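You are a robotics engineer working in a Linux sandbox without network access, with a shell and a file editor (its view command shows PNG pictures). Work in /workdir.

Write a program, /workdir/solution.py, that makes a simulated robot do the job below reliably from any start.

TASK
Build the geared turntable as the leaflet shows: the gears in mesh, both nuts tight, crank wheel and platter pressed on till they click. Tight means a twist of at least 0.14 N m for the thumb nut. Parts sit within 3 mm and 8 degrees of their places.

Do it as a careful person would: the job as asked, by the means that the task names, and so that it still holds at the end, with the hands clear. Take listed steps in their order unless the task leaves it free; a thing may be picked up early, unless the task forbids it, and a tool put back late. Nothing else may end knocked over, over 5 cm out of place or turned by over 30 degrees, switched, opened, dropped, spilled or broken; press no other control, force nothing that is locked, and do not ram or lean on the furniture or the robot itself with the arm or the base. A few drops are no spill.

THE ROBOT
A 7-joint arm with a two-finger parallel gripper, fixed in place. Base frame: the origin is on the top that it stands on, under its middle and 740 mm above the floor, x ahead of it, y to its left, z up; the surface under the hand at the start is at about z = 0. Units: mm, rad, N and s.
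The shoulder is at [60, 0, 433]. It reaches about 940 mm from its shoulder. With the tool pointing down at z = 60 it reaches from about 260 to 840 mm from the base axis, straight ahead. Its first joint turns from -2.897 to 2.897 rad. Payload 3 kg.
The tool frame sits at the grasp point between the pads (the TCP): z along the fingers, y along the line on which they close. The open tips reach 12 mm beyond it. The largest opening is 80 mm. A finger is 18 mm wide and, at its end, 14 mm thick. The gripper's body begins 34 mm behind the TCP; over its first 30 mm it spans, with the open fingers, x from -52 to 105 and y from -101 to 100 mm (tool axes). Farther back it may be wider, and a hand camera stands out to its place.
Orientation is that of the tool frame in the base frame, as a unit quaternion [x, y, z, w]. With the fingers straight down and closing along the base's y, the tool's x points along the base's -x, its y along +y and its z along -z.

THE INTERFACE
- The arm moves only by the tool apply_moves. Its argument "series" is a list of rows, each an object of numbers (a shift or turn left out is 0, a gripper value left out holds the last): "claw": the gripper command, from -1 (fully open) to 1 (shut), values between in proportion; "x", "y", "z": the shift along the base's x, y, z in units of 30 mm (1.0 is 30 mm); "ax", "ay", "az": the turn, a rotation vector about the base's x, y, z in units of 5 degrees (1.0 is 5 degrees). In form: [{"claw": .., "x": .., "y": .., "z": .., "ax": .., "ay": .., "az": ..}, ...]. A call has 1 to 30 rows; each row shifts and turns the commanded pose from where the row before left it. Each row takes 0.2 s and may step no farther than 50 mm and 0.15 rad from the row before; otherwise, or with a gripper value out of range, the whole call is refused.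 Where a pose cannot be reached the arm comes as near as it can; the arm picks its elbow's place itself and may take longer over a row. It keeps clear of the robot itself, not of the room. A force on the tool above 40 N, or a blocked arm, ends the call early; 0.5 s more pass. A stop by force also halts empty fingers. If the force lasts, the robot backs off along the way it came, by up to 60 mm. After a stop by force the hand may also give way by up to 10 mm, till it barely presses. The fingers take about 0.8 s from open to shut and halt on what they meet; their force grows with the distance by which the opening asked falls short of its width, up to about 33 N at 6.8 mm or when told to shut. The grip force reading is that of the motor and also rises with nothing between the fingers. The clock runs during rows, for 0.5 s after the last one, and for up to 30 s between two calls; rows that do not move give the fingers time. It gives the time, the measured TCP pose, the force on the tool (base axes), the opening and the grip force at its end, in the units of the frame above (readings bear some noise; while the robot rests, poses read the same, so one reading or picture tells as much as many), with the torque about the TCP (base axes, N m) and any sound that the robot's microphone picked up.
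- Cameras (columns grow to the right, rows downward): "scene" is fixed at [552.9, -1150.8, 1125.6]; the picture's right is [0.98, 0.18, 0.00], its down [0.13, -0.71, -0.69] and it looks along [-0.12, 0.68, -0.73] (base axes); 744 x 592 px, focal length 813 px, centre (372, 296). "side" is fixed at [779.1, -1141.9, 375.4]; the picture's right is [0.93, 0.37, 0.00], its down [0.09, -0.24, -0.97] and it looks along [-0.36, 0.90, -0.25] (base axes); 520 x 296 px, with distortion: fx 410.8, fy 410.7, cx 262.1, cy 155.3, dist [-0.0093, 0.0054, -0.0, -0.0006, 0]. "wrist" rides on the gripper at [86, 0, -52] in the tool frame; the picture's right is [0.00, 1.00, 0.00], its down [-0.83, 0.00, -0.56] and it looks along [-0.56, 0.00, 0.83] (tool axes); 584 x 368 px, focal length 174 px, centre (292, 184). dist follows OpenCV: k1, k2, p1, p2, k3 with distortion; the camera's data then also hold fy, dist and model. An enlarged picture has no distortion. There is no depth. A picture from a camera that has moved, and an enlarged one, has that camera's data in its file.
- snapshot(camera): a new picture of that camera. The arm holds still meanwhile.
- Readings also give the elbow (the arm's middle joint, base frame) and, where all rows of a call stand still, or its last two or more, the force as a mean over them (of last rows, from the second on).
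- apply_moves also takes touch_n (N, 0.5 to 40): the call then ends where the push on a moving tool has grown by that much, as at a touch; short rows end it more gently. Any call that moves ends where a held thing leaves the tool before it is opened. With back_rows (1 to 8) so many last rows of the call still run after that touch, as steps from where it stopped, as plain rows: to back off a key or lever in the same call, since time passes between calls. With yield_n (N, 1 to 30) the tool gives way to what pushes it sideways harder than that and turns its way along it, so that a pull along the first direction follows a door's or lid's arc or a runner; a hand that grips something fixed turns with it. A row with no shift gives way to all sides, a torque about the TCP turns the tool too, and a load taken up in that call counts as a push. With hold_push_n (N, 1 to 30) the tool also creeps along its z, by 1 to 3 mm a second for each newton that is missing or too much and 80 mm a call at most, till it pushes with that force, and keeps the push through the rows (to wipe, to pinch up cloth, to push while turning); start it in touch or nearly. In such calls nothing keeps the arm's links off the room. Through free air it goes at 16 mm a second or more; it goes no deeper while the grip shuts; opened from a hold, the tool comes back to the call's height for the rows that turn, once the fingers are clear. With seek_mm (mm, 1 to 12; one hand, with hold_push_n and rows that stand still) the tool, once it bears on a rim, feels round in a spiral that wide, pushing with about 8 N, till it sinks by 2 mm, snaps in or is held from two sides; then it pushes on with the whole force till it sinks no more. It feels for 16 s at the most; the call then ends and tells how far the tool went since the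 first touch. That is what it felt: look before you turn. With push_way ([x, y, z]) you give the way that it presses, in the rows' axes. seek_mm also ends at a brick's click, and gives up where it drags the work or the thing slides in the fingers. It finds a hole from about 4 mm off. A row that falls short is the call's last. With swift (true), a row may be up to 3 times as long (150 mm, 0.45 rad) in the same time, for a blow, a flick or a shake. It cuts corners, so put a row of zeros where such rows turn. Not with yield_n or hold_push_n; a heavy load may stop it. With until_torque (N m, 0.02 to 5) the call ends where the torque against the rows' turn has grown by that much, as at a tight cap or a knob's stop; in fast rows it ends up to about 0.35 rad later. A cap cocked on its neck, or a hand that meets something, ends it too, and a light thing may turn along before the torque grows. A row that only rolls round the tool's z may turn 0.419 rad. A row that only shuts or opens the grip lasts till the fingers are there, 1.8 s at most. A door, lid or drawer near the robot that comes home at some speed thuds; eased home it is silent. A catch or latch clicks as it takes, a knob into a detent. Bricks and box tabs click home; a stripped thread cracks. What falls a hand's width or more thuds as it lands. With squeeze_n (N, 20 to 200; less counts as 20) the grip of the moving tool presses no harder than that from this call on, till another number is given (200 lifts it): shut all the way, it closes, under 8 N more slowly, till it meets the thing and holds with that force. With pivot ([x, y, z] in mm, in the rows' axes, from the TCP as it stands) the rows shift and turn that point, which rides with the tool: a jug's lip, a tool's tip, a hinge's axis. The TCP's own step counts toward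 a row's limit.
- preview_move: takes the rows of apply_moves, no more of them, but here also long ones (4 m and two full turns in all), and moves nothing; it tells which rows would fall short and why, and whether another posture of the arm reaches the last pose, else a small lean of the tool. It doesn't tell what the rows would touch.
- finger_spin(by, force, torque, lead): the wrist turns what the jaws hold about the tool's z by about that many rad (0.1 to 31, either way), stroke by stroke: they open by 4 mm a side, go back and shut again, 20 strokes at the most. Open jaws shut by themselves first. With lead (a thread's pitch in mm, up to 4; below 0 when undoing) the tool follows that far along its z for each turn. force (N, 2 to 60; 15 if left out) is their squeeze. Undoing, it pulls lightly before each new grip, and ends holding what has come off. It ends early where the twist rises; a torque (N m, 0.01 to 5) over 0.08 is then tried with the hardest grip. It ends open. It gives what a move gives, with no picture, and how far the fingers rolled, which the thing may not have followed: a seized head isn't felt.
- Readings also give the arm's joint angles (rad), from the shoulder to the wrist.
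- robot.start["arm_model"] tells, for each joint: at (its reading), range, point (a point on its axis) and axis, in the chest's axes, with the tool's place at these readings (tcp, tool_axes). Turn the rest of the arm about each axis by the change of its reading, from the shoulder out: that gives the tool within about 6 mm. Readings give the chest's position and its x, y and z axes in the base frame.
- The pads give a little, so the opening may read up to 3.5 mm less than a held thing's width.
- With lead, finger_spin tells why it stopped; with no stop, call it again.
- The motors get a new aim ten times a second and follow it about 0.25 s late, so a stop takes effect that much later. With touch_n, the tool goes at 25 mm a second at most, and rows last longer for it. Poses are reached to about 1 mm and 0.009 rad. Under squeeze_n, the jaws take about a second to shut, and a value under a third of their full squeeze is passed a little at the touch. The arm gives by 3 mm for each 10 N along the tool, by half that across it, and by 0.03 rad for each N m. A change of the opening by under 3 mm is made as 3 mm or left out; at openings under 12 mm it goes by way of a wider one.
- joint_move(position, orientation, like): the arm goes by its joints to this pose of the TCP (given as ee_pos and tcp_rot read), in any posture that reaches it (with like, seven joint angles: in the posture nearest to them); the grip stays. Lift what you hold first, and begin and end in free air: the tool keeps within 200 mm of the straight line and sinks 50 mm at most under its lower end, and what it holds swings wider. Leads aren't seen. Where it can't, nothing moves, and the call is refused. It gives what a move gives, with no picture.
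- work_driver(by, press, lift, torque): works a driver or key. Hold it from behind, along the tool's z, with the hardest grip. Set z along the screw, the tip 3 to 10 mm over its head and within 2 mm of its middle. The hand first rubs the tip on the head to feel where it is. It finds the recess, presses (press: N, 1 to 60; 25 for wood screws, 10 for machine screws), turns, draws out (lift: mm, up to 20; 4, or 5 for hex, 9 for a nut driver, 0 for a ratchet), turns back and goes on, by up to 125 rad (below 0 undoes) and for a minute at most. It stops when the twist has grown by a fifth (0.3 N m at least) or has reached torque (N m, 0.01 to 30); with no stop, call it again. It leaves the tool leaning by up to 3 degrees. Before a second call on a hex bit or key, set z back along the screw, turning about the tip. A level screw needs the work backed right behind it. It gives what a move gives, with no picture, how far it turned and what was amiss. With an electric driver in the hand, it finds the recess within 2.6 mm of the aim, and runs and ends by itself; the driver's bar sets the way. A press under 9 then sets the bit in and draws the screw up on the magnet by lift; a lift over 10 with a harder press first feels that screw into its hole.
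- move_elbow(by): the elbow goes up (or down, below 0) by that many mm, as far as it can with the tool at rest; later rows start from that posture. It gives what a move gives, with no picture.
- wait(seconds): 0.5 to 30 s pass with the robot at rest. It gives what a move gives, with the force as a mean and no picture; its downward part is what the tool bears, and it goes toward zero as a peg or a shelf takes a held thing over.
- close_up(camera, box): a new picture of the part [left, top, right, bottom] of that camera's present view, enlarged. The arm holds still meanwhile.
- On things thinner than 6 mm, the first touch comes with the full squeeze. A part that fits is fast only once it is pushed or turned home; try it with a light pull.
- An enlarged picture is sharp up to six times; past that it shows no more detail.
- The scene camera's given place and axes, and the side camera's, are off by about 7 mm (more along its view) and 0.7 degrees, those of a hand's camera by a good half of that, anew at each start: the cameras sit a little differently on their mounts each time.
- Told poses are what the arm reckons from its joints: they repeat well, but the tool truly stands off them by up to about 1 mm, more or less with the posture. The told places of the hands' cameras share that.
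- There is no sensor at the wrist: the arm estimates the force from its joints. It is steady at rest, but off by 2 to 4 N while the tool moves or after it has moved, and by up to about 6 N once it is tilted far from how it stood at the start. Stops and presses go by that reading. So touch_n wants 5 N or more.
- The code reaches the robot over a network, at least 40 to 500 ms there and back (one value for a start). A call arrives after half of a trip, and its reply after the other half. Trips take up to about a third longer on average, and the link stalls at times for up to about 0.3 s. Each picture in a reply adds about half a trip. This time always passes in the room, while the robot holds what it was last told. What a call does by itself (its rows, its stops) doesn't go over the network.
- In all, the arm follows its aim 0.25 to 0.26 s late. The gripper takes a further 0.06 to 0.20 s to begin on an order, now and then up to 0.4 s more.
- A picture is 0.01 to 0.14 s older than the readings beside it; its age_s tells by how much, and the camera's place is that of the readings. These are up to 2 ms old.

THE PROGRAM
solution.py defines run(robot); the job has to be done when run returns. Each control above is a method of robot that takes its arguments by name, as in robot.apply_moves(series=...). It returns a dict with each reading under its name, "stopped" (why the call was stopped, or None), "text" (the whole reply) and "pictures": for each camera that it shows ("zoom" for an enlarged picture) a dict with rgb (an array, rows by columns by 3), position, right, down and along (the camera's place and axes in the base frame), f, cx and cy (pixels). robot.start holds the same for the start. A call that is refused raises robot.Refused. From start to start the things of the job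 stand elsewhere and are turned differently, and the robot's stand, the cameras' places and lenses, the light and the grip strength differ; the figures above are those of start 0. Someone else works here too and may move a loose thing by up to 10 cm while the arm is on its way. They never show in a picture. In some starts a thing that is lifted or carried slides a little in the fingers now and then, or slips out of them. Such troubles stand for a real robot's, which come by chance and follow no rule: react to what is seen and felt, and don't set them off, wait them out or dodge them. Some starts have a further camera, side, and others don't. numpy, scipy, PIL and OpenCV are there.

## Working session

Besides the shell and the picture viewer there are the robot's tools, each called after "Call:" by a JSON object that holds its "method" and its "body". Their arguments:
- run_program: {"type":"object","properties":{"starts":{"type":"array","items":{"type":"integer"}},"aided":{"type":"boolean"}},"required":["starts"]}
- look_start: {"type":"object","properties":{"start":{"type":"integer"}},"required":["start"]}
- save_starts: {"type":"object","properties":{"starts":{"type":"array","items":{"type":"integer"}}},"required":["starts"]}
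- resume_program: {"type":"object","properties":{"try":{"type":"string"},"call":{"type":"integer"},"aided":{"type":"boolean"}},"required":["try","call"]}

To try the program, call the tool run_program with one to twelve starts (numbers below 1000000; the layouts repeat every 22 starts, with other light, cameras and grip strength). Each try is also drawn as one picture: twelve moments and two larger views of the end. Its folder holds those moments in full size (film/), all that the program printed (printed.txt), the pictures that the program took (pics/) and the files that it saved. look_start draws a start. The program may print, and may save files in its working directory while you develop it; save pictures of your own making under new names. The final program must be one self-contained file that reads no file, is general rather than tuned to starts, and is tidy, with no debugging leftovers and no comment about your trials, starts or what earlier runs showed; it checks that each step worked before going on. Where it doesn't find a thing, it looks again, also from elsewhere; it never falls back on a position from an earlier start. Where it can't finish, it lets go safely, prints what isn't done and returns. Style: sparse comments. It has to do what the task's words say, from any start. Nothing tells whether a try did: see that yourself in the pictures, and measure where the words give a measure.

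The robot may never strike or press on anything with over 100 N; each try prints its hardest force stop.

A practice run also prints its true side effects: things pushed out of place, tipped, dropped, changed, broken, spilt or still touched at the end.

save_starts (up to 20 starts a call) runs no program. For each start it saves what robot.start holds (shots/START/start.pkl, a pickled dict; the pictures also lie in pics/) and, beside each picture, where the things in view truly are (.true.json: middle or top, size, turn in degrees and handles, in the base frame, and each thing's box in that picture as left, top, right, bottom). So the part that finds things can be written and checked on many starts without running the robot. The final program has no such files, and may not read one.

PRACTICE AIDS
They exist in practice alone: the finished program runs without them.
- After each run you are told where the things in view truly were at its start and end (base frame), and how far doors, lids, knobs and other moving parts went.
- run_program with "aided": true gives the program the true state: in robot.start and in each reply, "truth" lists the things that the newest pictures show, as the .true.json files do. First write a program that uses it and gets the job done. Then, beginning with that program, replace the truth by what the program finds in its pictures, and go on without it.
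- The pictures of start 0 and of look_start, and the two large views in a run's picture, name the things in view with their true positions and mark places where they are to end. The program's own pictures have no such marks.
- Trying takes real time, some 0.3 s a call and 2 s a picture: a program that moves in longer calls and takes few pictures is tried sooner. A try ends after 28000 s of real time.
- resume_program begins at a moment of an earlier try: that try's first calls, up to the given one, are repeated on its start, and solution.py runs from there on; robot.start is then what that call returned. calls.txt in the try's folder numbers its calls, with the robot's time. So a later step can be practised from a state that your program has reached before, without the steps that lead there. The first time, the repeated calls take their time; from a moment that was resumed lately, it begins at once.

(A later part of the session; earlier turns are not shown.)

```bash
cd /workdir && cat src/e_plan.py && cat src/d_site.py
```

```text
# ---------------------------------------------------------------- keeping clear

def slab(xs, ys, zs, pad=0.0):
    return np.array([(x, y, z, pad) for x in xs for y in ys for z in zs], float)


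BODY = np.vstack([slab(np.linspace(-19, 19, 5), np.linspace(-94, 94, 21), [-34]),
                  slab([-21, 0, 21], np.linspace(-101, 101, 21), [-46]),
                  slab([-26, 0, 26], [-102, -50, 50, 102], [-70, -100, -130]),
                  slab([-52, -42, -30], [-16, 0, 16], [-44, -60, -80]),
                  slab([96], [-13, 0, 13], [-50]), slab([75, 109], [-13, 13], [-63, -72]),
                  slab([50], [0], [-84], 8), slab([0], [0], [-130], 46), slab([0], [0], [-175, -215], 62)])


def finger_points(width):
    rows = []
    for z in (12, 6, 0, -6, -14, -23):
        across = width / 2 + np.array([0, 7, 14.5]) + max(0, -0.7 * (z + 6))
        rows.append(slab([-9, 0, 9], np.r_[across, -across], [z]))
    return np.vstack(rows)


def arm_points(pose):
    """The gripper's body, the wrist and the forearm as points with a padding each."""
    wrist = wrist_centre(pose)
    forearm = wrist + np.array([0, 70, 140, 210])[:, None] * unit(SHOULDER + 120 * UP - wrist)
    return np.vstack([np.c_[pose(BODY[:, :3]), BODY[:, 3]], np.c_[forearm, np.full(4, 65)]])


class Room:
    """What is known to stand on the table."""

    def __init__(self):
        self.base = self.leaflet = self.fallen = None
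        self.loose, self.built, self.rest, self.level = [], [], [], 0.0

    def move_base(self, pose):
        for thing in self.built:
            thing.pose = pose @ self.base.pose.inverse() @ thing.pose
        self.base = Thing(BASE, pose)

    def things(self, *but):
        return [t for t in [self.base, self.fallen] + self.rest + self.built + self.loose if t and t not in but]

    def distance(self, points, but=()):
        nearest = np.max([outside_robot(points), LEDGE[0] - points[:, 2], points[:, 2] - LEDGE[1]], 0)
        if self.leaflet:
            x, y, z = self.leaflet.local(points).T
            board = np.max([abs(x) - BOARD_HALF, z * BOARD_RISE[1] - y * BOARD_RISE[2], y - 195, z - 265], 0)
            nearest = np.minimum(nearest, board - 6)
        for thing in self.things(*but):
            close = norm(points - thing.middle, axis=1) < thing.kind.radius + thing.kind.height + 90
            nearest[close] = np.minimum(nearest[close], thing.distance(points[close]))
        return nearest

    def in_bounds(self, point):
        x, y, _ = self.base.pose.local(point)
        return abs(x) < 560 and abs(y) < 320 and norm(point[:2]) > 190 and self.distance(point[None], self.things())[0] > 3

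    def floor(self, points):
        """The height of the table or the plate under each point."""
        x, y, _ = self.base.pose.local(points).T
        return self.level + PLATE_TOP * ((abs(x) < 113) & (abs(y) < 41))

    def clearance(self, poses, width, target=None, held=None):
        """The least gap on the way; the fingers and what they hold may be close to the target."""
        arm = np.vstack([arm_points(pose) for pose in poses])
        ends = finger_points(width)[:, :3]
        if held:
            ends = np.vstack([ends, held.pose(held.kind.hull)])
        gaps = np.minimum(self.distance(arm[:, :3]), arm[:, 2]) - arm[:, 3] - 2
        return min(gaps.min(), self.distance(np.vstack([pose(ends) for pose in poses]), [target]).min())


REST_BAR = Kind("bar of the rest", "neutral", [(x, 6, 0, REST_TOP) for x in steps(20, 5)], np.zeros((0, 6)), [], PI, [])
REST_LINK = Kind("link of the rest", "neutral", [(x, 7, 0, 4) for x in steps(50, 10)], np.zeros((0, 6)), [], PI, [])
STANDOFF = 78.0


def rest_under(bridge):
    foot = bridge.pose.shifted(-REST_TOP * UP)
    return [Thing(REST_LINK, foot)] + [Thing(REST_BAR, foot @ flat_pose(x, 0, 0, PI / 2)) for x in (-60, 60)]


def backed(pose, by):
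    return within_reach(pose.shifted(-by * pose.R[:, 2]))


def rolls_well(pose):
    return -103 * DEG < wrist_roll(pose.p, split(pose.R)[0]) < 193 * DEG


def attainable(pose):
    return LEAST_STRETCH + 1 < stretch(pose) < MOST_STRETCH and rolls_well(pose)


@dataclass
class Grasp:
    pose: Pose
    grip: Grip
    opening: float
    plain: bool

    def along(self, shares):
        return [backed(self.pose, STANDOFF * (1 - share)) for share in shares]

    @property
    def way(self):
        return self.along([0, 0.3, 0.5, 0.65, 0.8, 0.9, 1])


def grasp_on(thing, grip, heading, lean=0.0, slide=0.0, shift=0.0):
    """The lowest corner of the fingers goes where the tips belong; slide is along the pads, shift across them."""
    R = tool_axes(heading, lean)
    corner = -np.clip(lean / (20 * DEG), -1, 1) * (5 if grip.z < 15 else 2)
    height = max(thing.pose.p[2] + grip.z - TIP, 1.3) + (9 - abs(corner)) * abs(np.sin(lean))
    anchor = at_height(thing.pose.p + slide * level(heading) + shift * R[:, 1], height)
    plain = lean == 0 and grip.cost == 0 and (abs(slide) + abs(shift) < 4 or thing.kind is BRIDGE)
    return Grasp(Pose(anchor - R @ [corner, 0, TIP], R), grip, min(80.0, grip.width + 13 + 2 * abs(shift)), plain)


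def graded_grasp(room, thing, grasp):
    """The grasp with a cost for tight gaps and a long reach, or None where it can't be made."""
    if attainable(grasp.pose) and room.clearance([grasp.pose], grasp.opening, thing) > 0:
        way, held = grasp.way, Thing(thing.kind, grasp.pose.inverse() @ thing.pose)
        gap = min(room.clearance(way, grasp.opening, thing), room.clearance(way[:-3], grasp.grip.width, thing, held))
        bent = norm(way[0].p - grasp.pose([0, 0, -STANDOFF]))
        if bent > 1:
            swept = np.vstack([pose(finger_points(grasp.opening)[:, :3]) for pose in grasp.along(np.linspace(0.3, 1, 15))])
            gap = min(gap, 3 * thing.distance(swept).min())
        if gap > 0:
            return 5 * (not grasp.plain) + max(0, stretch(grasp.pose) - 708) / 2 + bent / 8 + 0.2 * max(0, 9 - gap) ** 2, grasp


def cheapest_first(options, graded):
    """Each option begins with its least cost, and is worked out only once that can still win."""
    ranked = []
    for cost, *option in sorted(options, key=lambda entry: entry[0]):
        while ranked and (ranked[0][0] <= cost or len(ranked) > 200):
            yield ranked.pop(0)[1]
        result = graded(*option)
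        if result:
            ranked = sorted(ranked + [(cost + result[0], result[1])], key=lambda entry: entry[0])
    yield from (grasp for _, grasp in ranked)


def grasps(room, thing, now):
    """Grasps on a standing part that keep clear of everything, the plainest first."""
    roll_now, options = wrist_roll(now.p, split(now.R)[0]), []
    for grip in thing.kind.grips:
        first = thing.pose.yaw + grip.turn if grip.period else split(now.R)[0]
        for heading in first + np.arange(0, 2 * PI - 0.01, grip.period or 7.5 * DEG):
            cost = grip.cost + abs(wrist_roll(thing.pose.p, heading) - roll_now)
            options += [(cost + abs(lean) / (4 * DEG) + (abs(slide) + abs(shift)) / 2, grip, heading, lean, slide, shift)
                        for lean, slide, shift in itertools.product(steps(55, 5) * DEG, grip.slides, grip.shifts)]
    return cheapest_first(options, lambda *option: graded_grasp(room, thing, grasp_on(thing, *option)))


# ---------------------------------------------------------------- base and leaflet

PLATE_TOP, REST_TOP = 10.0, 12.0
MARKS = {"red": np.array([-54.75, -34.5, PLATE_TOP]), "blue": np.array([54.75, -34.5, PLATE_TOP])}


def patch(x0, x1, y0, y1, z, step):
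    x, y = np.meshgrid(np.arange(x0 + step / 2, x1, step), np.arange(y0 + step / 2, y1, step))
    return np.stack([x.ravel(), y.ravel(), np.full(x.size, z)], 1)


def frame_around(a, b, z, step):
    """Points on the outline of a rectangle with half sides a and b."""
    x, y = np.arange(-a, a, step), np.arange(-b, b, step)
    return np.array([(u, s * b, z) for u in x for s in (-1, 1)] + [(s * a, u, z) for u in y for s in (-1, 1)], float)


def blobs(mask, least=4):
    """Pixel lists of the connected patches of a soft mask."""
    count, labels, stats, _ = cv2.connectedComponentsWithStats((mask > 0.5).astype(np.uint8))
    found = []
    for k in range(1, count):
        x, y, w, h, area = stats[k]
        if area >= least:
            found.append(np.argwhere(labels[y:y + h, x:x + w] == k)[:, ::-1] + (x, y))
    return found


def mark_places(view, colour):
    """Middles of the patches that have the size and shape of a mark on the plate."""
    places = []
    for pixels in blobs(colours(view)[colour]):
        points = view.on_plane(pixels, PLATE_TOP)
        (x, y), sides, _ = cv2.minAreaRect(points[:, :2].astype(np.float32))
        if 18 < max(sides) < 40 and min(sides) < 13:
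            places.append(np.array([x, y, PLATE_TOP]))
    return places


def find_base(view):
    """The base's pose, from its two marks on a plate that has table all round it, unlike its pictures on the leaflet."""
    wood, best, best_score = colours(view)["wood"], None, 0.65
    plate, around = patch(-104, 104, -28, 34, PLATE_TOP, 8), frame_around(124, 54, 0, 8)
    for red, blue in itertools.product(mark_places(view, "red"), mark_places(view, "blue")):
        if abs(norm(blue - red) - 109.5) < 12:
            R = about_z(bearing_of(blue - red))
            pose = Pose(at_height((red + blue) / 2 + R @ [0, 34.5, 0], 0), R)
            score = sample(1 - wood, view.project(pose(plate))).mean() * sample(wood, view.project(pose(around))).mean()
            if score > best_score:
                best, best_score = pose, score
    return best


POSTS = [(-92.75, 63.8), (-54.75, 43.0), (-18.25, 55.0), (18.25, 55.0), (54.75, 43.0), (92.75, 63.8)]
MARK_EDGES = np.vstack([rectangle(middle, 15, 2.5, 2.0) for middle in MARKS.values()])
TIP_EDGES = np.vstack([circle(2.0 if abs(x) > 90 else 2.5, z, x, 12) for x, z in POSTS])
PLATE_EDGES = rectangle(8.7 * UP, 111.5, 39.6, 5, corner=6)
BASE = Kind("base", "neutral",
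            [(x, 3 if abs(x) > 90 else 4, PLATE_TOP, z) for x, z in POSTS] + [(x, 42, 0, 8.5) for x in steps(75, 25)],
            np.vstack([MARK_EDGES, TIP_EDGES, PLATE_EDGES]), [], 2 * PI, [])


def calibrate(views, base):
    """Solves for the hand camera's mount and the base's pose from several views of the base."""
    def unpack(x):
        mount = WRIST_MOUNT @ Pose(x[:3], turn(x[3:6]))
        for view in views:
            view.camera = view.tool @ mount
        return mount, flat_pose(*x[6:])

    def solve(misses, x):
        def residuals(y):
            return np.r_[misses(unpack(y)[1]), y[:3] / 8, y[3:6] / 0.015, y[8] / 3]
        return least_squares(residuals, x, loss="cauchy", f_scale=0.8, x_scale="jac").x

    x = np.r_[np.zeros(6), base.p, base.yaw]
    unpack(x)
    seen = [(view, MARKS[colour], view.project(place)) for view in views for colour in MARKS
            for place in mark_places(view, colour)
            if norm(place - base(MARKS[colour])) < 22 and view.shows(box_around(place, 17, 10, 10)[[0, 4, 8, 12]]).all()]
    if len(seen) < 5:
        raise Trouble("the base's marks are not seen")
    x = solve(lambda pose: np.concatenate([(v.project(pose(p)) - uv) / 4 for v, p, uv in seen]), x)
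    both = np.vstack([MARK_EDGES, TIP_EDGES])
    for model, reach in ((MARK_EDGES, 5), (MARK_EDGES, 3), (both, 4), (both, 2.5), (both, 2)):
        pose = unpack(x)[1]
        found = [nearest_edges(view, moved(model, pose), reach) for view in views]

        def misses(pose):
            points = pose(model[:, :3])
            return np.concatenate([((v.project(points) - q) * n).sum(1)[ok] for v, (q, n, ok) in zip(views, found)])
        x = solve(misses, x)
    mount, base = unpack(x)
    if np.median(abs(misses(base))) > 0.8 or norm(x[:3]) > 15:
        raise Trouble("the hand camera's calibration does not fit")
    return mount, base


BOARD_HALF, BOARD_RISE = 210.0, np.array([0.0, 0.454, 0.891])
LEDGE = (66.0, 102.0)


def outside_robot(points):
    """How far each point is beside the ledge of the robot's body."""
    x, y, _ = np.moveaxis(points, -1, 0)
    return np.max([x - 146, y - 216, -120 - y], 0)


def in_sight(view, points):
    """Which points are in the hand camera's picture, and neither behind the open fingers nor behind the robot."""
    x, y, z = np.moveaxis(view.tool.local(points) - WRIST_MOUNT.p, -1, 0)
    free = (z > 0) & ((x > -1.05 * z) | ((abs(y) < 0.5 * z) & (x > -2.5 * z)))
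    return view.shows(points) & free & (outside_robot(view.on_plane(view.project(points), LEDGE[1])) > 0)


def find_leaflet(views, base):
    """The middle of the board's lower edge: a pale border with table beside and in front of it."""
    def border(inset):
        foot = [(x, 0, 0) + inset * (BOARD_RISE if inset > 0 else np.array([0, 1, 0])) for x in np.arange(-200, 201, 20)]
        return np.array(foot + [(s * (BOARD_HALF - inset), 0, 0) + h * BOARD_RISE for s in (-1, 1) for h in range(10, 100, 12)])

    def merits(trials):
        c, s = np.cos(trials[:, 2:]), np.sin(trials[:, 2:])
        inner, outer = (base(np.dstack([trials[:, :1] + c * x - s * y, trials[:, 1:2] + s * x + c * y, z + 0 * c]))
                        for x, y, z in (border(5).T, border(-6).T))
        total, count = 0, 20
        for view in views:
            seen, wood = in_sight(view, inner) & in_sight(view, outer), colours(view)["wood"]
            step = sample(wood, view.project(outer)) - sample(wood, view.project(inner))
            total, count = total + (step * seen).sum(1), count + seen.sum(1)
        return total / count

    best = np.array([0, 230, 0])
    for trials in (grid_of(steps(260, 10), steps(90, 6), steps(24 * DEG, 2 * DEG)),
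                   grid_of(steps(16, 2), steps(8, 1), steps(2 * DEG, 0.4 * DEG))):
        scores = merits(best + trials)
        best = best + trials[scores > scores.max() - 0.01].mean(0)
    return base @ flat_pose(best[0], best[1], 0, best[2]) if scores.max() > 0.35 else None


def extent(points, way):
    along = points @ np.array([way, np.cross(UP, way)]).T
    return (along.max(0) + along.min(0)) / 2, along.max(0) - along.min(0)


def colour_fits(kind, share):
    if kind is PLATTER:
        return share["blue"] > 0.08 and share["neutral"] > 0.25
    return share[kind.colour] > 0.35


def sight(view, kind, pixels, floor):
    """The pose in which the part's silhouette covers these pixels, and by how many mm it misses them."""
    plane = floor + kind.height / 2
    points = view.on_plane(pixels, plane)
    place, yaw = at_height(points.mean(0), floor), 0.0
    way = unit(at_height(place - view.camera.p + 0.01, 0))
    hull = kind.hull[:64] if kind is CRANK else kind.hull
    if kind is BRIDGE:
        way = np.linalg.svd(points - points.mean(0), full_matrices=False)[2][0]
        yaw = bearing_of(way)
    middle, size = extent(points, way)
    for _ in range(2):
        model_middle, model_size = extent(view.on_plane(view.project(flat_pose(*place, yaw)(hull)), plane), way)
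        place = place + (middle - model_middle) @ np.array([way, np.cross(UP, way)])
    return flat_pose(*place, yaw), abs(size - model_size) * (0.6, 1)


def shade(view):
    """How much paler each pixel is than its surroundings."""
    light = np.clip(tints(view)[..., 2] * 70 - 150, 0, 255).astype(np.uint8)
    return (light - cv2.medianBlur(light, 2 * int(view.f / 14) + 1).astype(float)) / 70


def spots(view):
    return ramp(abs(shade(view)), 0.08, 0.22)


def sightings(view):
    """Patches on the table that have the colour and the size of a part; the small grey ones may show by shade alone."""
    masks, found = colours(view), []
    layers = [masks[k] for k in ("red", "green", "blue", "gold", "neutral")] + [1 - masks["wood"], spots(view)]
    for layer, pixels in ((layer, pixels) for layer in layers for pixels in blobs(layer, 8)):
        place = view.on_plane(pixels.mean(0), 10)
        scale, span = view.scale(place), np.ptp(view.on_plane(pixels, 10), axis=0).max()
        if not 9 < span < 230 or place[2] > 11 or pixels.min() < 1 or (pixels.max(0) > view.size - 2).any():
            continue
        rim = cv2.convexHull(pixels.astype(np.int32))[:, 0]
        inside = np.zeros(view.size[::-1], np.uint8)
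        cv2.fillConvexPoly(inside, rim, 1)
        gap = cv2.distanceTransform(1 - inside, cv2.DIST_L2, 3)
        around = masks["wood"][(gap > 1 + 1.5 * scale) & (gap < 3 + 5 * scale)].mean()
        share = {k: mask[inside > 0].mean() for k, mask in masks.items()}
        for kind, floor in [(kind, 0.0) for kind in SMALL_KINDS] + [(BRIDGE, REST_TOP), (BRIDGE, 0.0)]:
            faint = kind in (BEARING, SHORT_SPACER) and layer is layers[-1] and share["neutral"] + share["wood"] > 0.8
            if around > 0.5 and (faint or colour_fits(kind, share)):
                pose, miss = sight(view, kind, pixels, floor)
                slack = 3.0 + 1.5 / scale + 0.12 * kind.radius + 6 * (kind is BRIDGE)
                merit = around * np.exp(-0.5 * (norm(miss) / slack) ** 2) * (0.6 if faint else 1)
                if merit > 0.07 and in_sight(view, pose.p):
                    found.append(Thing(kind, pose, merit))
    return sorted(found, key=lambda thing: -thing.merit)
```

```bash
cd /workdir && cat src/g_build.py src/h_run.py && cat dev/main5.py
```

```text
# ---------------------------------------------------------------- building

@dataclass
class Step:
    """A part, its seat in the base's axes and the height at which it meets its post."""
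    kind: Kind
    x: float
    z: float
    entry: float


STEPS = [Step(BEARING, -54.75, 10, 43), Step(BEARING, -18.25, 10, 55),
         Step(SHORT_SPACER, 18.25, 10, 55), Step(LONG_SPACER, 54.75, 10, 43),
         Step(DRIVE_GEAR, -54.75, 17, 43), Step(DOUBLE_GEAR, -18.25, 17, 55),
         Step(DOUBLE_GEAR, 18.25, 26, 55), Step(PLATTER_GEAR, 54.75, 35, 43),
         Step(PILLAR, -92.75, 10, 64), Step(PILLAR, 92.75, 10, 64), Step(BRIDGE, 0, 45, 64),
         Step(NUT, -92.75, 50.5, 64), Step(NUT, 92.75, 50.5, 64),
         Step(CRANK, -54.75, 53, 64), Step(PLATTER, 54.75, 53, 64)]
MESHING = (DOUBLE_GEAR, PLATTER_GEAR)
WHEELS = (CRANK, PLATTER)
STARTED, SEATED = 3.8, 2.0
FIRM_PUSH = 32.0
TIGHT, RELAXED = 0.14, 0.7
LEAD, STROKE = 0.8 / (2 * PI), 3.6
HEX_SWEEP = np.arange(6, 67, 6) * DEG


class Builder(Bench):
    def __init__(self, robot):
        super().__init__(robot)
        self.tare, self.on_post, self.fast = 0.0, False, False

    def seat(self, step, z=None):
        return self.room.base.pose([step.x, 0, step.z if z is None else z])

    def fit_base(self, spread):
        room = self.room
        view = self.eyes.look(room.base.pose(grid_of([-98, 98], [-40, 5], [10, 64])))
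        others = room.built + ([Thing(self.held.kind, self.arm.pose @ self.held.pose)] if self.held else [])
        return match(view, room.base, grid_of(steps(spread, 0.7), steps(spread, 0.7), [0]),
                     grid_of([0], [0], steps(spread / 150, 0.006)), [0.7, 0.7, 0, 0, 0, 0.003], others=others)

    def view_seat(self, step):
        """Brings the empty hand over the seat and measures the base from there."""
        for _ in range(4):
            self.travel(Pose(self.seat(step, 125 if step.kind in WHEELS else 112), tool_axes(self.home_heading())))
            fit = self.fit_base(6)
            if fit.merit < 0.35:
                self.locate_base()
                continue
            ends = [(-90, 0, 0), (90, 0, 0)]
            change = norm(fit.pose(ends) - self.room.base.pose(ends), axis=1).max()
            self.room.move_base(fit.pose)
            if change < 2.5:
                return
        raise Trouble("the base can't be measured")

    def wanted_yaw(self, step):
        """The turn that the part must have on its seat, and the period of it."""
        along, built = self.room.base.pose.yaw, self.room.built
        if step.kind in MESHING:
            tooth = built[-1].pose.yaw + 22.5 * DEG * (built[-1].kind is DOUBLE_GEAR)
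            return along + PI - (tooth - along) / 2 + 7.5 * DEG, 15 * DEG
        if step.kind is BRIDGE:
            return along, PI
        if step.kind is CRANK:
            return next(t for t in built if t.kind is DRIVE_GEAR).pose.yaw, 60 * DEG
        return None, None

    def heading_for(self, kind):
        """Leaves the wrist room for the turns that this part needs."""
        return self.home_heading() - 33 * DEG * (kind in WHEELS)

    def aim_at(self, step, z):
        return self.tool_for(self.seat(step, z), self.heading_for(step.kind), *self.wanted_yaw(step))

    def above(self, z):
        """How far the held part's foot is above that height."""
        return (self.arm.pose @ self.held.pose).p[2] - self.room.base.pose.p[2] - z

    def push(self):
        return self.arm.force[2] - self.tare

    def lower(self, z, speed=10.0):
        """Lowers the held part till its foot is at that height or it touches."""
        if self.above(z) > 0.3:
            self.arm.line(self.arm.aim.shifted(-self.above(z) * UP), speed=speed, rest=2, touch_n=8)

    def press(self, z, force, done=lambda: False):
        """Pushes on in small steps, till the foot is at that height or the push is that hard."""
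        for _ in range(50):
            if self.above(z) < 0.5 or self.push() > force or done():
                break
            depth = min(self.above(z), np.clip((force + 3 - self.push()) / 4, 1, 2.5))
            if not self.arm.follow([self.arm.aim.shifted(-share * depth * UP) for share in (0.5, 1)], rest=2):
                break

    def ease(self):
        self.arm.follow([self.arm.aim.raised_to(self.arm.pose.p[2])], rest=1)

    def turn_in(self, angles):
        """Turns the part about its axis under a light push, till teeth or flats let it sink."""
        arm, level_before = self.arm, self.above(0)
        self.press(level_before - 2, 5)
        start = arm.aim
        axis = Pose((start @ self.held.pose).p, np.eye(3))
        for angle in angles:
            arm.line(axis @ flat_pose(0, 0, 0, angle) @ axis.inverse() @ start, speed=30, rest=2)
            self.press(level_before - 3, 5)
            if self.above(level_before) < -2:
                return

    def seek(self, width):
        """Feels round for the hole under a light push."""
        self.arm.follow([self.arm.aim], rest=1, hold_push_n=10, seek_mm=width, push_way=[0, 0, -1])

    def thread_on(self, step):
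        """Starts the held part over its post."""
        arm = self.arm
        self.travel(self.aim_at(step, step.entry + 16))
        for _ in range(3):
            self.check_hold()
            if self.fit_base(0).merit < 0.2:
                raise Trouble("the base is not where it was")
            over = self.aim_at(step, step.entry + 3)
            self.move(over, speed=40, rest=2)
            arm.settle(over)
            self.tare = arm.force[2]
            self.lower(step.entry - 6, speed=5)
            for sense in (1, -1):
                if step.kind in WHEELS and self.above(step.entry) > -STARTED:
                    self.turn_in(sense * HEX_SWEEP)
                    self.lower(step.entry - 6, speed=5)
                if sense > 0 and self.above(step.entry) > -STARTED:
                    self.seek(4)
            if self.above(step.entry) < -STARTED:
                self.on_post = True
                return
            self.take_off(step)
        raise Trouble(f"the {step.kind.name} does not find its post")

    def take_off(self, step):
        self.move(self.arm.aim.shifted(-self.above(step.entry + 16) * UP), speed=25, rest=2)
        self.on_post = False

    def take_again(self, step, part):
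        """Grips a part that is already on its post."""
        arm, grip = self.arm, step.kind.grips[0]
        heading = self.heading_for(step.kind)
        if grip.period:
            heading += wrap(part.pose.yaw + grip.turn - heading, grip.period)
        self.grasp = grasp_on(part, grip, heading)
        pose = self.grasp.pose
        self.travel(pose.raised_to(max(arm.aim.p[2], pose.p[2] + 30)))
        arm.open_to(self.grasp.opening)
        self.move(pose.shifted(25 * UP), rest=1)
        self.move(pose, speed=25, rest=2, touch_n=10)
        arm.settle(pose)
        self.tare = arm.force[2]
        arm.open_to(0)
        self.held, self.on_post = Thing(step.kind, arm.pose.inverse() @ part.pose), True
        if not self.holding():
            raise Trouble(f"the {step.kind.name} is not in the fingers")

    def stroke(self, angle, rate, squeeze=200, sink=0.0):
        """Turns the nut on, and goes back with open fingers."""
        arm = self.arm
        arm.open_to(0, squeeze)
        if not self.holding():
            raise Trouble("the nut is not in the fingers")
        if sink:
            arm.follow([arm.aim.shifted(-sink * UP)])
        turned = arm.roll(angle, rate)
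        arm.open_to(self.grasp.opening)
        if not (turned and arm.roll(-angle)):
            raise Trouble(f"the wrist was stopped ({arm.stopped})")

    def twist(self):
        """The twist that the nut bears under the hardest grip: a mean of noisy readings, less that of the open hand."""
        arm, means = self.arm, []
        for width, angle in ((0, 0.02), (self.grasp.opening, -0.02)):
            arm.open_to(width)
            readings = []
            for _ in range(25):
                arm.roll(angle)
                readings.append(arm.reply["torque"][2])
            means.append(np.mean(readings))
        # The pads relax before a reading is taken, so it shows only a share of the twist.
        return (means[0] - means[1]) / RELAXED

    def screw_down(self, step):
        """Runs the nut down under a light grip, or tightens it where it is down."""
        arm = self.arm
        self.lower(step.z, speed=5)
        left = max(self.above(step.z), 0)
        self.ease()
        arm.open_to(self.grasp.opening)
        over = Pose(self.seat(step, step.z + left + TIP + 3.5), tool_axes(split(arm.aim.R)[0]))
        self.move(over, speed=20, rest=1)
        arm.settle(over)
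        arm.roll((-1.0 if left < SEATED else -2.4) - arm.reply["joint angles"][6], 0.3)
        if left < SEATED:
            for _ in range(2):
                self.stroke(1.0, 0.1)
            self.fast = self.twist() > TIGHT
            if self.fast:
                return
            arm.roll(-1.4, 0.3)
        for rest in np.arange(max(left, 0.6) + 0.3, 0, -LEAD * STROKE):
            self.stroke(STROKE, 0.4, squeeze=20, sink=np.clip(rest - 0.6, 0, LEAD * STROKE))

    def snap_on(self, step):
        arm = self.arm
        self.lower(step.z)
        if self.above(step.z) > 4:
            self.turn_in(HEX_SWEEP)
            self.lower(step.z)
        if self.above(step.z) < 4:
            self.press(step.z - 3, FIRM_PUSH + 3, lambda: "snap" in arm.heard or "click" in arm.heard)
            self.press(step.z - 1, min(self.push() + 4, FIRM_PUSH))
        self.fast = "snap" in arm.heard or "click" in arm.heard

    def drive_home(self, step):
        if step.kind is NUT:
            self.screw_down(step)
        elif step.kind in WHEELS:
            self.snap_on(step)
        else:
            self.lower(step.z)
            if step.kind in MESHING and self.above(step.z) > 4:
                self.turn_in(np.array([3, -3, 6, -6, 9, -9]) * DEG)
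                self.lower(step.z)
            if step.kind is BRIDGE and self.above(step.z) > 4:
                self.seek(2)
                self.lower(step.z)
            self.press(step.z, FIRM_PUSH if step.kind is BEARING else 12 if self.above(step.z) < SEATED else 22)
            if step.kind is not BEARING and self.above(step.z) > 4:
                self.take_off(step)
                raise Trouble(f"the {step.kind.name} sticks on its post")
        self.let_go()

    def let_go(self):
        arm = self.arm
        self.ease()
        arm.open_to(min(self.grasp.grip.width + 12, 80))
        self.held, self.grasp, self.on_post = None, None, False
        self.move(arm.aim.shifted(15 * UP), speed=40)
        self.move(arm.aim.raised_to(max(arm.aim.p[2], 112)), speed=100, rest=2)
        arm.unwind()
        arm.open_to(80)
        self.right_posture()

    def inspect(self, step):
        """The part as it sits on its post, or None."""
        guess = Thing(step.kind, Pose(self.seat(step), self.room.base.pose.R))
        view = self.eyes.look(np.vstack([guess.surround(8), self.seat(step, step.entry + 8)]))
        turns = grid_of([0], [0], [0]) if step.kind is BRIDGE else yaws_of(step.kind)
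        fit = match(view, guess, grid_of([0], [0], np.arange(-2, step.entry - step.z + 1, 0.6)), turns,
                    [0.25, 0.25, 2, 0, 0, 0.1 * (step.kind.period > 0)], others=self.room.built + [self.room.base])
        return fit if fit.merit > GOOD_FIT else None

    def free_hand(self):
        self.arm.aim = self.arm.pose
        if self.holding() and not self.on_post:
            self.set_aside()
        elif self.grasp:
            self.let_go()

    def recover(self, kind, doubtful):
        """Frees the hand and takes stock of the table again; a part that keeps giving trouble is taken for a fallen one."""
        room, place = self.room, self.arm.pose.p
        self.free_hand()
        self.arm.open_to(80)
        if doubtful and self.target in room.loose:
            place = self.target.middle
        self.overlook(place)
        self.scan()
        room.loose = [t for t in room.loose if t.kind is not kind or
                      (t.merit > SURE_FIT and not (doubtful and norm((t.middle - place)[:2]) < 15))]
        if self.count(kind) < sum(step.kind is kind for step in STEPS[len(room.built):]):
            self.rescue(kind, place)

    def build(self, step):
        """Works at a step till the part is seen on its seat; tells whether it is also fast, where it has to be."""
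        self.fast, self.arm.heard = step.kind not in (NUT, *WHEELS), ""
        self.searched, self.target = [], None
        troubles, recovered, seated, tried = [], 0, 0, False
        for _ in range(20):
            try:
                self.workplace = self.seat(step)
                if len(troubles) > recovered:
                    recovered = len(troubles)
                    self.recover(step.kind, recovered % 2 == 0)
                self.view_seat(step)
                part = self.inspect(step) if tried else None
                if part and part.pose.p[2] - self.seat(step)[2] < SEATED:
                    seated += 1
                    if self.fast or seated > 7:
                        self.room.built.append(part)
                        return self.fast
                if part:
                    self.take_again(step, part)
                else:
                    self.fetch(step.kind)
                    tried = True
                    self.thread_on(step)
                self.drive_home(step)
            except SETBACKS as trouble:
                troubles.append(trouble)
                if len(troubles) > 11 or sum(isinstance(t, Missing) for t in troubles) > 1:
                    raise
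        raise Trouble(f"the {step.kind.name} does not get to its seat")

    def withdraw(self):
        """Leaves the hand empty and well above the work."""
        for _ in range(3):
            try:
                self.free_hand()
                self.move(self.arm.aim.raised_to(max(self.arm.aim.p[2], 200)), speed=100)
                return
            except SETBACKS as trouble:
                print(f"While clearing the hand: {trouble}.")


def run(robot):
    builder, undone = Builder(robot), []
    try:
        builder.survey()
        for step in STEPS:
            if not builder.build(step):
                undone.append(f"{step.kind.name} (on its seat, but not felt to be fast)")
    except SETBACKS as trouble:
        print(f"Stopped because {trouble}.")
    builder.withdraw()
    undone += [step.kind.name for step in STEPS[len(builder.room.built):]]
    print(f"Not done: {', '.join(undone)}." if undone else "The turntable is built.")
ARMED=[None];CUR=[None];RNG=[None]
class Done(BaseException): pass
class Inj(Proxy):
    def apply_moves(s,**k):
        rows=k['series']; f=Proxy.__getattr__(s,'apply_moves'); b=B[0]
        if b.arm.reply['time']>CAP: raise Done()
        if ARMED[0] and b.held and len(rows)>4 and 'touch_n' not in k:
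            side=sum(abs(r.get('x',0))+abs(r.get('y',0)) for r in rows); up=sum(r.get('z',0) for r in rows)
            n=None
            if ARMED[0]=='lift' and up>2: n=int(RNG[0].integers(3,6))
            if ARMED[0]=='carry' and side>1.5 and b.grasp.plain and up<2: n=int(RNG[0].integers(0,max(1,len(rows)-4)))
            if n is not None:
                how=ARMED[0]; ARMED[0]=None
                rows=[dict(r) for r in rows[:n+3]]; rows[n]['claw']=-0.3 if b.arm.width<35 else -1
                arm=b.arm; arm.read(f(series=rows)); arm.aim=arm.pose; LOG('DROPPED '+b.held.kind.name+f' {how} at {arm.pose.p.round()} base{b.room.base.pose.local(arm.pose.p)[:2].round()}'); b.held=None
                raise Trouble('injected')
        return f(**k)
def truths(kind): return str([(e['centre'],e['tilt']) for e in TRUTH[0] or [] if kind.name in e['name'] and not(kind is BRIDGE and 'pillar' in e['name']) or e['tilt']>10 and 'leaf' not in e['name']])
_scan=Bench.scan
def scan(s,*a):
    _scan(s,*a)
    if sys._getframe(1).f_code.co_name in('recover','rescue'): LOG(f'  TRUE {truths(CUR[0].kind)} count{s.count(CUR[0].kind)} '+str([round(float(t.merit),2) for t in s.room.loose if t.kind is CUR[0].kind]))
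Bench.scan=scan
trace(Bench,'push_free',lambda s,r,t,sh:f'PUSHED {sh.shift.round()} to {r.round()}')
def quick_nut(s,step):
    s.lower(step.z,speed=5); LOG(f'  NUT left {s.above(step.z):.1f}'); s.fast=s.above(step.z)>3
def run(robot):
    global SEATED
    b=B[0]=Builder(Inj(robot)); rng=RNG[0]=np.random.default_rng(int(robot.start['pictures']['scene']['rgb'].sum())+SEED)
    if not REAL: Builder.screw_down=quick_nut
    todo=rng.choice(15,NDROP,replace=False,p=np.array(WEIGHTS)/sum(WEIGHTS)); ok=[]
    try:
        b.survey()
        for k,step in enumerate(STEPS):
            CUR[0]=step; SEATED=7 if step.kind is NUT and not REAL else 2; t0=b.arm.reply['time']
            ARMED[0]=(('lift' if rng.random()<0.25 else 'carry') if k in todo else None)
            if not b.build(step): print('NOT FAST',step.kind.name)
            if k in todo: ok.append(f"{step.kind.name.split()[0][:4]}:{b.arm.reply['time']-t0:.0f}")
        b.withdraw()
    except (Exception,Done) as e: print('FAILED',CUR[0] and CUR[0].kind.name,traceback.format_exc()[-250:])
    print(len(b.room.built),'built; troubles',sum('TROUBLE' in l and 'inject' not in l for l in LOGS),'t',b.arm.reply['time'],*ok)
    dump(b)
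SEED=3;NDROP=5;CAP=3400;REAL=False;WEIGHTS=[2,2,1.5,1.5,1.5,1,1,1,1.5,1.5,2,2,2,1.5,1.5]
SETBACKS=(Trouble,)
```

```bash
cd /workdir && cat src/a_core.py src/c_parts.py
```

```text
"""Builds the geared turntable in the order of the leaflet. Units: mm, rad, N."""
import contextlib
import itertools
from dataclasses import dataclass

import cv2
import numpy as np
from scipy.optimize import least_squares
from scipy.spatial.transform import Rotation

PI = np.pi
DEG = PI / 180
UP = np.array([0.0, 0.0, 1.0])
FLIP = np.diag([1.0, -1.0, -1.0])
SHOULDER = np.array([60.0, 0.0, 433.0])
TIP = 12.0
LEAST_STRETCH, MOST_STRETCH = 216.0, 716.0


class Trouble(Exception):
    """A step did not work."""


class Missing(Trouble):
    """A thing was looked for in vain."""


# A fit that is given a picture with nothing usable in it fails with one of the library errors.
SETBACKS = (Trouble, ValueError, IndexError, cv2.error)


def norm(v, axis=None):
    return np.linalg.norm(v, axis=axis)


def unit(v):
    return np.asarray(v, float) / norm(v)


def wrap(angle, period=2 * PI):
    return (angle + period / 2) % period - period / 2


def turn(vector):
    return Rotation.from_rotvec(vector).as_matrix()


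def turn_of(matrix):
    return Rotation.from_matrix(matrix).as_rotvec()


def about_z(angle):
    c, s = np.cos(angle), np.sin(angle)
    return np.array([[c, -s, 0], [s, c, 0], [0, 0, 1.0]])


def level(angle):
    return np.array([np.cos(angle), np.sin(angle), 0.0])


def bearing_of(v):
    return np.arctan2(v[1], v[0])


def at_height(p, z):
    return np.array([p[0], p[1], z], float)


def swing(a, b):
    """The shortest turn from direction a to direction b."""
    axis = np.cross(a, b)
    s = norm(axis)
    if s < 1e-9:
        return np.zeros(3) if np.dot(a, b) > 0 else PI * unit(np.cross(a, [0.6, 0.8, 0.1]))
    return axis / s * np.arctan2(s, np.dot(a, b))


def azimuth(p):
    return bearing_of(p - SHOULDER)


def tool_axes(heading, lean=0.0):
    """Fingers down, camera side towards heading; a positive lean raises the camera side."""
    return about_z(heading) @ FLIP @ turn([0, lean, 0])


def split(R):
    tilt = swing(-UP, R[:, 2])
    return bearing_of(turn(-tilt) @ R[:, 0]), tilt


def wrist_roll(p, heading):
    """How far the wrist is rolled from where the camera faces the robot."""
    return wrap(heading - azimuth(p) - 225 * DEG) + 45 * DEG


@dataclass
class Pose:
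    p: np.ndarray
    R: np.ndarray

    def __call__(self, points):
        return np.asarray(points, float) @ self.R.T + self.p

    def local(self, points):
        return (np.asarray(points, float) - self.p) @ self.R

    def __matmul__(self, other):
        return Pose(self(other.p), self.R @ other.R)

    def inverse(self):
        return Pose(-self.p @ self.R, self.R.T)

    def shifted(self, by):
        return Pose(self.p + by, self.R)

    def raised_to(self, z):
        return Pose(at_height(self.p, z), self.R)

    @property
    def yaw(self):
        return bearing_of(self.R[:, 0])

    @property
    def tilt(self):
        return np.arccos(np.clip(self.R[2, 2], -1, 1))


def flat_pose(x, y, z, yaw):
    return Pose(np.array([x, y, z], float), about_z(yaw))


def outward(p):
    return level(azimuth(p))


def wrist_centre(pose):
    z = pose.R[:, 2]
    return pose.p - 210 * z - 88 * unit(outward(pose.p) - z * (z @ outward(pose.p)))


def stretch(pose):
    """The distance from the shoulder to the wrist, which the elbow's range bounds."""
    return norm(wrist_centre(pose) - SHOULDER)


def within_reach(pose):
    """The pose, pushed away from the robot as far as the folded elbow needs."""
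    while stretch(pose) < LEAST_STRETCH:
        pose = pose.shifted(outward(pose.p) * 0.5)
    return pose


def between(a, b, shares):
    """Tool poses on the way from a to b: round the robot, and rolled the way that the wrist allows."""
    (h0, t0), (h1, t1) = split(a.R), split(b.R)
    sweep = wrap(azimuth(b.p) - azimuth(a.p))
    roll = wrap(h1 - h0)
    if abs(roll) > 25 * DEG or abs(sweep) > 10 * DEG:
        roll = sweep + wrist_roll(b.p, h1) - wrist_roll(a.p, h0)
    end, t1 = SHOULDER + about_z(-sweep) @ (b.p - SHOULDER), about_z(-sweep) @ t1
    return [within_reach(Pose(SHOULDER + about_z(s * sweep) @ (a.p + s * (end - a.p) - SHOULDER),
                              turn(about_z(s * sweep) @ (t0 + s * (t1 - t0))) @ tool_axes(h0 + s * roll)))
            for s in shares]


class Arm:
    """Keeps track of the commanded and the measured pose."""

    def __init__(self, robot):
        self.robot = robot
        self.heard = ""
        self.read(robot.start)
        self.aim = self.pose

    def read(self, reply):
        self.reply = reply
        self.pose = Pose(np.array(reply["ee_pos"], float), Rotation.from_quat(reply["tcp_rot"]).as_matrix())
        self.force = np.array(reply.get("mean force", reply["wrist_force"]), float)
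        self.width = reply["gripper_width"]
        self.stopped = reply["stopped"]
        self.heard += str(reply.get("heard", ""))

    def call(self, name, **options):
        try:
            self.read(getattr(self.robot, name)(**options))
        except self.robot.Refused as refusal:
            raise Trouble(f"{name} was refused ({refusal})") from refusal
        return self.reply

    def rows(self, poses):
        """The rows through these poses, rounded as the controller rounds them, and where they end."""
        rows, at = [], self.aim
        for pose in poses:
            shift, twist = (pose.p - at.p).round(1), turn_of(pose.R @ at.R.T).round(3)
            rows.append(dict(zip(("x", "y", "z", "ax", "ay", "az"), np.r_[shift / 30, twist / (5 * DEG)].tolist())))
            at = Pose(at.p + shift, turn(twist) @ at.R)
        return rows, at

    def follow(self, poses, rest=0, **options):
        """Runs through the poses, one a row. Returns False where the arm was stopped on the way."""
        poses = list(poses) + [poses[-1]] * rest
        for k in range(0, len(poses), 30):
            start, chunk = self.aim, poses[k:k + 30]
            rows, end = self.rows(chunk)
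            self.call("apply_moves", series=rows, **options)
            self.aim = end
            if self.stopped or "hold_push_n" in options or "yield_n" in options:
                self.aim = self.pose
            if self.stopped and "on the row's line" in self.stopped and norm(chunk[-1].p - start.p) > 1e-6:
                way = unit(chunk[-1].p - start.p)
                self.aim = Pose(start.p + way * ((self.pose.p - start.p) @ way), start.R)
            if self.stopped:
                return False
        return True

    def line(self, goal, speed=170.0, rest=0, **options):
        way = between(self.aim, goal, np.linspace(0, 1, 13))
        need = max(max(norm(b.p - a.p) / (0.2 * speed), norm(turn_of(b.R @ a.R.T)) / 0.135) for a, b in zip(way, way[1:]))
        count = max(1, int(np.ceil(12 * need)))
        paces = np.r_[0.4, np.ones(count - 1), 0.6, 0.2] if count > 1 and speed > 30 else np.ones(count)
        return self.follow(between(self.aim, goal, np.cumsum(paces) / paces.sum()), rest, **options)

    def settle(self, goal, within=0.35, tries=4):
        """Closes the loop on the measured pose."""
        for _ in range(tries):
            shift, twist = goal.p - self.pose.p, turn_of(goal.R @ self.pose.R.T)
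            if norm(shift[:2]) < within and abs(shift[2]) < 2 * within and norm(twist) < 0.006:
                break
            if norm(shift) > 12 or norm(twist) > 0.12:
                raise Trouble("the arm does not get to its aim")
            gain = 1.0 if norm(shift) > 1.5 else 0.6
            self.follow([Pose(self.aim.p + gain * shift, turn(twist * 0.7) @ self.aim.R)], rest=2)
        self.aim = goal

    def roll(self, by, rate=0.4):
        count = int(np.ceil(abs(by) / rate))
        return not count or self.follow([Pose(self.aim.p, self.aim.R @ about_z(by * k / count)) for k in range(1, count + 1)])

    def unwind(self):
        """Rolls the wrist away from the ends of its range."""
        roll, (low, high) = self.reply["joint angles"][6], self.robot.start["arm_model"]["range"][6]
        self.roll(np.clip(roll, low + 0.7, high - 0.7) - roll, 0.14)

    def open_to(self, width, squeeze=200):
        """A stop by force halts the fingers, so they are told again."""
        for _ in range(2):
            self.call("apply_moves", series=[{"claw": float(np.clip(1 - width / 40, -1, 1))}], squeeze_n=squeeze)
            if not self.stopped:
                return
            self.aim = self.pose

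    def reaches(self, goals):
        poses = [pose for a, b in zip([self.aim] + goals, goals) for pose in between(a, b, np.arange(1, 6) / 5)]
        try:
            return "every row is in reach" in self.robot.preview_move(series=self.rows(poses)[0])["text"]
        except self.robot.Refused:
            return False


# ---------------------------------------------------------------- parts

@dataclass
class Grip:
    """Height of the TCP on the part, the part's width there, and the turns and offsets that are allowed."""
    z: float
    width: float
    turn: float = 0.0
    period: float = 0.0
    slides: tuple = (0,)
    shifts: tuple = (0,)
    cost: float = 0.0


@dataclass(eq=False)
class Kind:
    """Solids are upright cylinders (x, radius, low, high); walls are those whose sides show as edges."""
    name: str
    colour: str
    solids: list
    edges: np.ndarray
    walls: list
    period: float
    grips: list
    underside: np.ndarray = None

    def __post_init__(self):
        self.height = max(high for _, _, _, high in self.solids)
        self.radius = max(abs(x) + r for x, r, _, _ in self.solids)
        self.hull = np.vstack([circle(r, z, x, 16)[:, :3] for x, r, *zs in self.solids for z in zs])
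        self.reversible = len({solid[1:] for solid in self.solids}) == 1
        if self.reversible:
            self.underside = moved(self.edges, Pose(self.height * UP, FLIP))


def teeth(count, z, phase=0.0):
    tip, root = count + 2.0, count - 2.4
    flanks = [(count - 1.4, 1.45, -0.05), (count + 0.8, 1.0, -0.4)] if count > 12 else [(10.7, 1.2, 0.1), (13.0, 0.9, -0.42)]
    tooth = [(r, s * half, z, *unit([1, s * slant, 0])) for r, half, slant in flanks for s in (-1, 1)]
    tooth = np.vstack([tooth, [tip, 0, z, 0, 1, 0], circle(root, z, count=2 * count)[1]])
    return np.vstack([moved(tooth, flat_pose(0, 0, 0, phase + 2 * PI * k / count)) for k in range(count)])


def hexagon(top):
    def corners(radius, z):
        return np.array([at_height(radius * level(a), z) for a in (np.arange(6) + 0.5) * PI / 3])
    return polygon(corners(4.6, top), 1.5)


def tube(name, colour, radius, bore, height, grip_z, shifts=(0,)):
    body = [(0, radius, 0, height)]
    return Kind(name, colour, body, np.vstack([circle(radius, height), circle(bore, height)]), body, 0,
                [Grip(grip_z, 2 * radius, slides=(0, -3, 3), shifts=shifts)])


WIDE_SLIDES = (0, -6, 6, -11, 11, -15, 15)
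WHEEL_GRIP = Grip(13.5, 51.6, 7.5 * DEG, 15 * DEG, WIDE_SLIDES, cost=12)
BEARING = tube("thrust bearing", "neutral", 9.5, 4.2, 7, 13.3, (0, -7, 7, -14, 14))
SHORT_SPACER = tube("short spacer", "neutral", 7, 4.2, 16, 18)
LONG_SPACER = tube("long spacer", "green", 7, 4.2, 25, 23.5)
PILLAR = tube("pillar", "neutral", 7, 3.3, 35, 30)
NUT = Kind("thumb nut", "gold", [(0, 7.5, 0, 2), (0, 9.6, 2, 11)], np.vstack([circle(9.53, 11), circle(3.3, 11)]),
           [(0, 9.7, 2, 11)], 0, [Grip(13.7, 19.4, slides=(0, -3, 3), shifts=(0, -7, 7, -14, 14))],
           np.vstack([circle(7.5, 0), circle(3.3, 0), circle(9.53, 2)]))
DRIVE_GEAR = Kind("drive gear", "red", [(0, 14, 0, 8), (0, 7, 8, 36), (0, 5.3, 36, 47)],
                  np.vstack([teeth(12, 8), hexagon(47)]), [(0, 7, 8, 36)], 60 * DEG, [Grip(32, 14)])
DOUBLE_GEAR = Kind("double gear", "gold", [(0, 26, 0, 8), (0, 14, 8, 17)],
                   np.vstack([teeth(24, 8), teeth(12, 17, 22.5 * DEG), circle(4.2, 17)]), [],
                   30 * DEG, [Grip(22.2, 27.2, 7.5 * DEG, 30 * DEG), WHEEL_GRIP])
PLATTER_GEAR = Kind("platter gear", "blue", [(0, 26, 0, 8), (0, 7, 8, 18), (0, 5.3, 18, 29)],
                    np.vstack([teeth(24, 8), hexagon(29)]), [(0, 7, 8, 18)], 60 * DEG, [Grip(22.4, 14), WHEEL_GRIP])
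CRANK = Kind("crank wheel", "red", [(0, 10, 0, 12), (0, 23.6, 12, 20), (16, 4.5, 20, 39)],
             circle(23.5, 20), [(16, 4.5, 20, 38)], 2 * PI, [Grip(22, 48, slides=WIDE_SLIDES)])
PLATTER = Kind("platter", "blue", [(0, 10, 0, 12), (0, 28.6, 12, 19.4), (0, 26, 19, 20)],
               np.vstack([circle(28.5, 19.4), circle(26, 20)]), [], 0, [Grip(22, 58, slides=WIDE_SLIDES)])
BRIDGE_HOLES = [(s * x, r) for x, r in ((18.25, 4.5), (54.75, 7.6), (92.75, 3.5)) for s in (-1, 1)]
BRIDGE = Kind("bridge", "neutral", [(x, 13, 0, 6) for x in np.linspace(-90, 90, 19)],
              np.vstack([rectangle(6 * UP, 103, 13, 6)] + [circle(r, 6, x, 16) for x, r in BRIDGE_HOLES]), [],
              PI, [Grip(11, 26, 0, PI, (0, -10, 10, -20, 20), (0, -7, 7, -14, 14))])
SMALL_KINDS = [BEARING, SHORT_SPACER, LONG_SPACER, PILLAR, NUT, DRIVE_GEAR, DOUBLE_GEAR, PLATTER_GEAR, CRANK, PLATTER]


@dataclass(eq=False)
class Thing:
    kind: Kind
    pose: Pose
    merit: float = 0.0

    @property
    def middle(self):
        return self.pose(UP * self.kind.height / 2)

    @property
    def bodies(self):
        return self.pose(self.kind.hull).reshape(1 if self.kind is BRIDGE else len(self.kind.solids), -1, 3)

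    def surround(self, margin):
        """Points that frame the thing in a picture."""
        return (self.pose(self.kind.hull)[:, None] + margin * np.vstack([np.eye(3), -np.eye(3)])).reshape(-1, 3)

    def distance(self, points):
        """How far each point is outside the thing; below zero inside."""
        p, solids = self.pose.local(points)[..., None, :], np.array(self.kind.solids, float)
        sideways = np.hypot(p[..., 0] - solids[:, 0], p[..., 1]) - solids[:, 1]
        return np.maximum(sideways, np.maximum(solids[:, 2] - p[..., 2], p[..., 2] - solids[:, 3])).min(-1)


def other_way_up(thing):
    return Thing(thing.kind, thing.pose @ Pose(thing.kind.height * UP, FLIP))


def in_hand_shape(points, width):
    """Which points (tool axes) lie within the fingers or the gripper's body."""
    x, y, z = abs(points[..., 0]), abs(points[..., 1]) - width / 2, points[..., 2]
    out = np.clip(-0.7 * (z + 5), 0, 12)
    return ((x < 10.5) & (y > out - 0.5) & (y < 15.5 + out) & (z < TIP + 0.5)) | ((z < -33) & (x < 22))


def outline(view, thing, others=()):
    """The thing's edge samples, in its own axes, that the camera can see."""
    eye = thing.pose.local(view.camera.p)
    below = eye[2] < thing.kind.height / 2 and thing.kind.underside is not None
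    rows = [thing.kind.underside if below else thing.kind.edges]
    for x, radius, low, high in thing.kind.walls:
        way, span = eye[:2] - (x, 0), np.arange(low + 1.5, high - 1, 1.5)
        if norm(way) > 1.5 * radius:
            for side in (-1, 1):
                foot = radius * level(bearing_of(way) + side * np.arccos(radius / norm(way))) + (x, 0, 0)
                rows.append(np.array([np.r_[at_height(foot, z), UP] for z in span]).reshape(-1, 6))
            rows.append(circle(radius, high if below else low, x)[::2])
    edges = np.vstack(rows)
    points = thing.pose(edges[:, :3])
    ways = view.camera.p - points
    rays = points[:, None] + (ways / norm(ways, axis=1)[:, None])[:, None] * np.geomspace(0.8, 110, 36)[:, None]
    hidden = np.any([(other.distance(rays) < (-0.2 if other is thing else 0.5)).any(1) for other in (thing, *others)], 0)
    if view.tool:
        hidden |= in_hand_shape(view.tool.local(rays), view.width).any(1)
    return edges[~hidden & view.shows(points, 4)]


def nudged(pose, change, frame):
    """The pose shifted and turned about its own origin, both along the axes of frame."""
    return Pose(pose.p + frame @ change[:3], turn(frame @ change[3:]) @ pose.R)


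def grid_of(*axes):
    return np.array(list(itertools.product(*axes)), float)


def steps(half, step):
    return np.arange(-(half // step), half // step + 1) * step


def refine(views, thing, freedom, frame=np.eye(3), others=(), reaches=(1.2, 0.7, 0.4)):
    """Fits the pose to the edges nearby; freedom gives how far each of the six changes may be expected to go."""
    freedom, x = np.array(freedom, float), np.zeros(6)
    for reach in reaches:
        now, found = Thing(thing.kind, nudged(thing.pose, x * freedom, frame)), []
        for view in views:
            edges, scale = outline(view, now, others), view.scale(now.middle)
            if len(edges) > 5:
                places, normals, sound = nearest_edges(view, moved(edges, now.pose), max(2.0, reach * scale))
                found.append((view, edges[sound, :3], places[sound], normals[sound] / (0.5 + 0.08 * scale)))

        def residuals(y):
            pose = nudged(thing.pose, y * freedom, frame)
            misses = np.concatenate([[0]] + [((view.project(pose(p)) - q) * n).sum(1) for view, p, q, n in found])
            return np.r_[np.sign(misses) * np.sqrt(np.log1p(misses ** 2)), y]
        x = least_squares(residuals, x, method="lm", max_nfev=120, ftol=1e-4).x
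    fitted = Thing(thing.kind, nudged(thing.pose, x * freedom, frame))
    seen = [(view, moved(edges, fitted.pose)) for view in views for edges in [outline(view, fitted, others)] if len(edges)]
    total = sum(len(edges) * agreement(view, ridges(view, 1 + 0.08 * view.scale(fitted.middle)), edges)[0]
                for view, edges in seen)
    fitted.merit = total / max(sum(len(edges) for _, edges in seen), 0.3 * len(thing.kind.edges))
    return fitted


def match(view, thing, shifts, turns, freedom, frame=np.eye(3), others=()):
    """Tries all shifts and turns on the picture's edges, then refines the best few."""
    field, trials = ridges(view, max(1.0, 0.45 * view.scale(thing.middle))), []
    shifts = shifts @ frame.T
    for twist in turns:
        turned = Thing(thing.kind, nudged(thing.pose, np.r_[0, 0, 0, twist], frame))
        edges = outline(view, turned, others)
        if len(edges) > 5:
            scores = agreement(view, field, moved(edges, turned.pose), shifts)
            for _ in range(2):
                best = np.argmax(scores)
                trials.append((scores[best], turned.pose.shifted(shifts[best])))
                scores[norm(shifts - shifts[best], axis=1) < 2] = -1
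    trials.sort(key=lambda trial: -trial[0])
    fits = [refine([view], Thing(thing.kind, pose), freedom, frame, others)
            for score, pose in trials[:4] if score >= 0.8 * trials[0][0]]
    return max(fits, key=lambda fit: fit.merit, default=Thing(thing.kind, thing.pose))


def yaws_of(kind):
    """Turns about the axis that cover the part's symmetry."""
    step = {CRANK: 4 * DEG, DRIVE_GEAR: 4 * DEG}.get(kind, 2.5 * DEG)
    return grid_of([0], [0], np.arange(0, max(kind.period, step / 2), step))


def match_standing(view, thing, spread=7.0):
    """The exact place of a part that stands on the table; a nut that is upside down does not count."""
    shifts = grid_of(steps(spread, 0.8), steps(spread, 0.8), [0])
    turns = grid_of([0], [0], steps(4 * DEG, 0.4 * DEG)) if thing.kind is BRIDGE else yaws_of(thing.kind)
    freedom = [3, 3, 0.1, 0, 0, 0.1 * (thing.kind.period > 0)]
    fit = match(view, thing, shifts, turns, freedom)
    if thing.kind is NUT and match(view, other_way_up(thing), shifts, turns, freedom).merit > fit.merit:
        fit.merit = 0.0
    return fit
```

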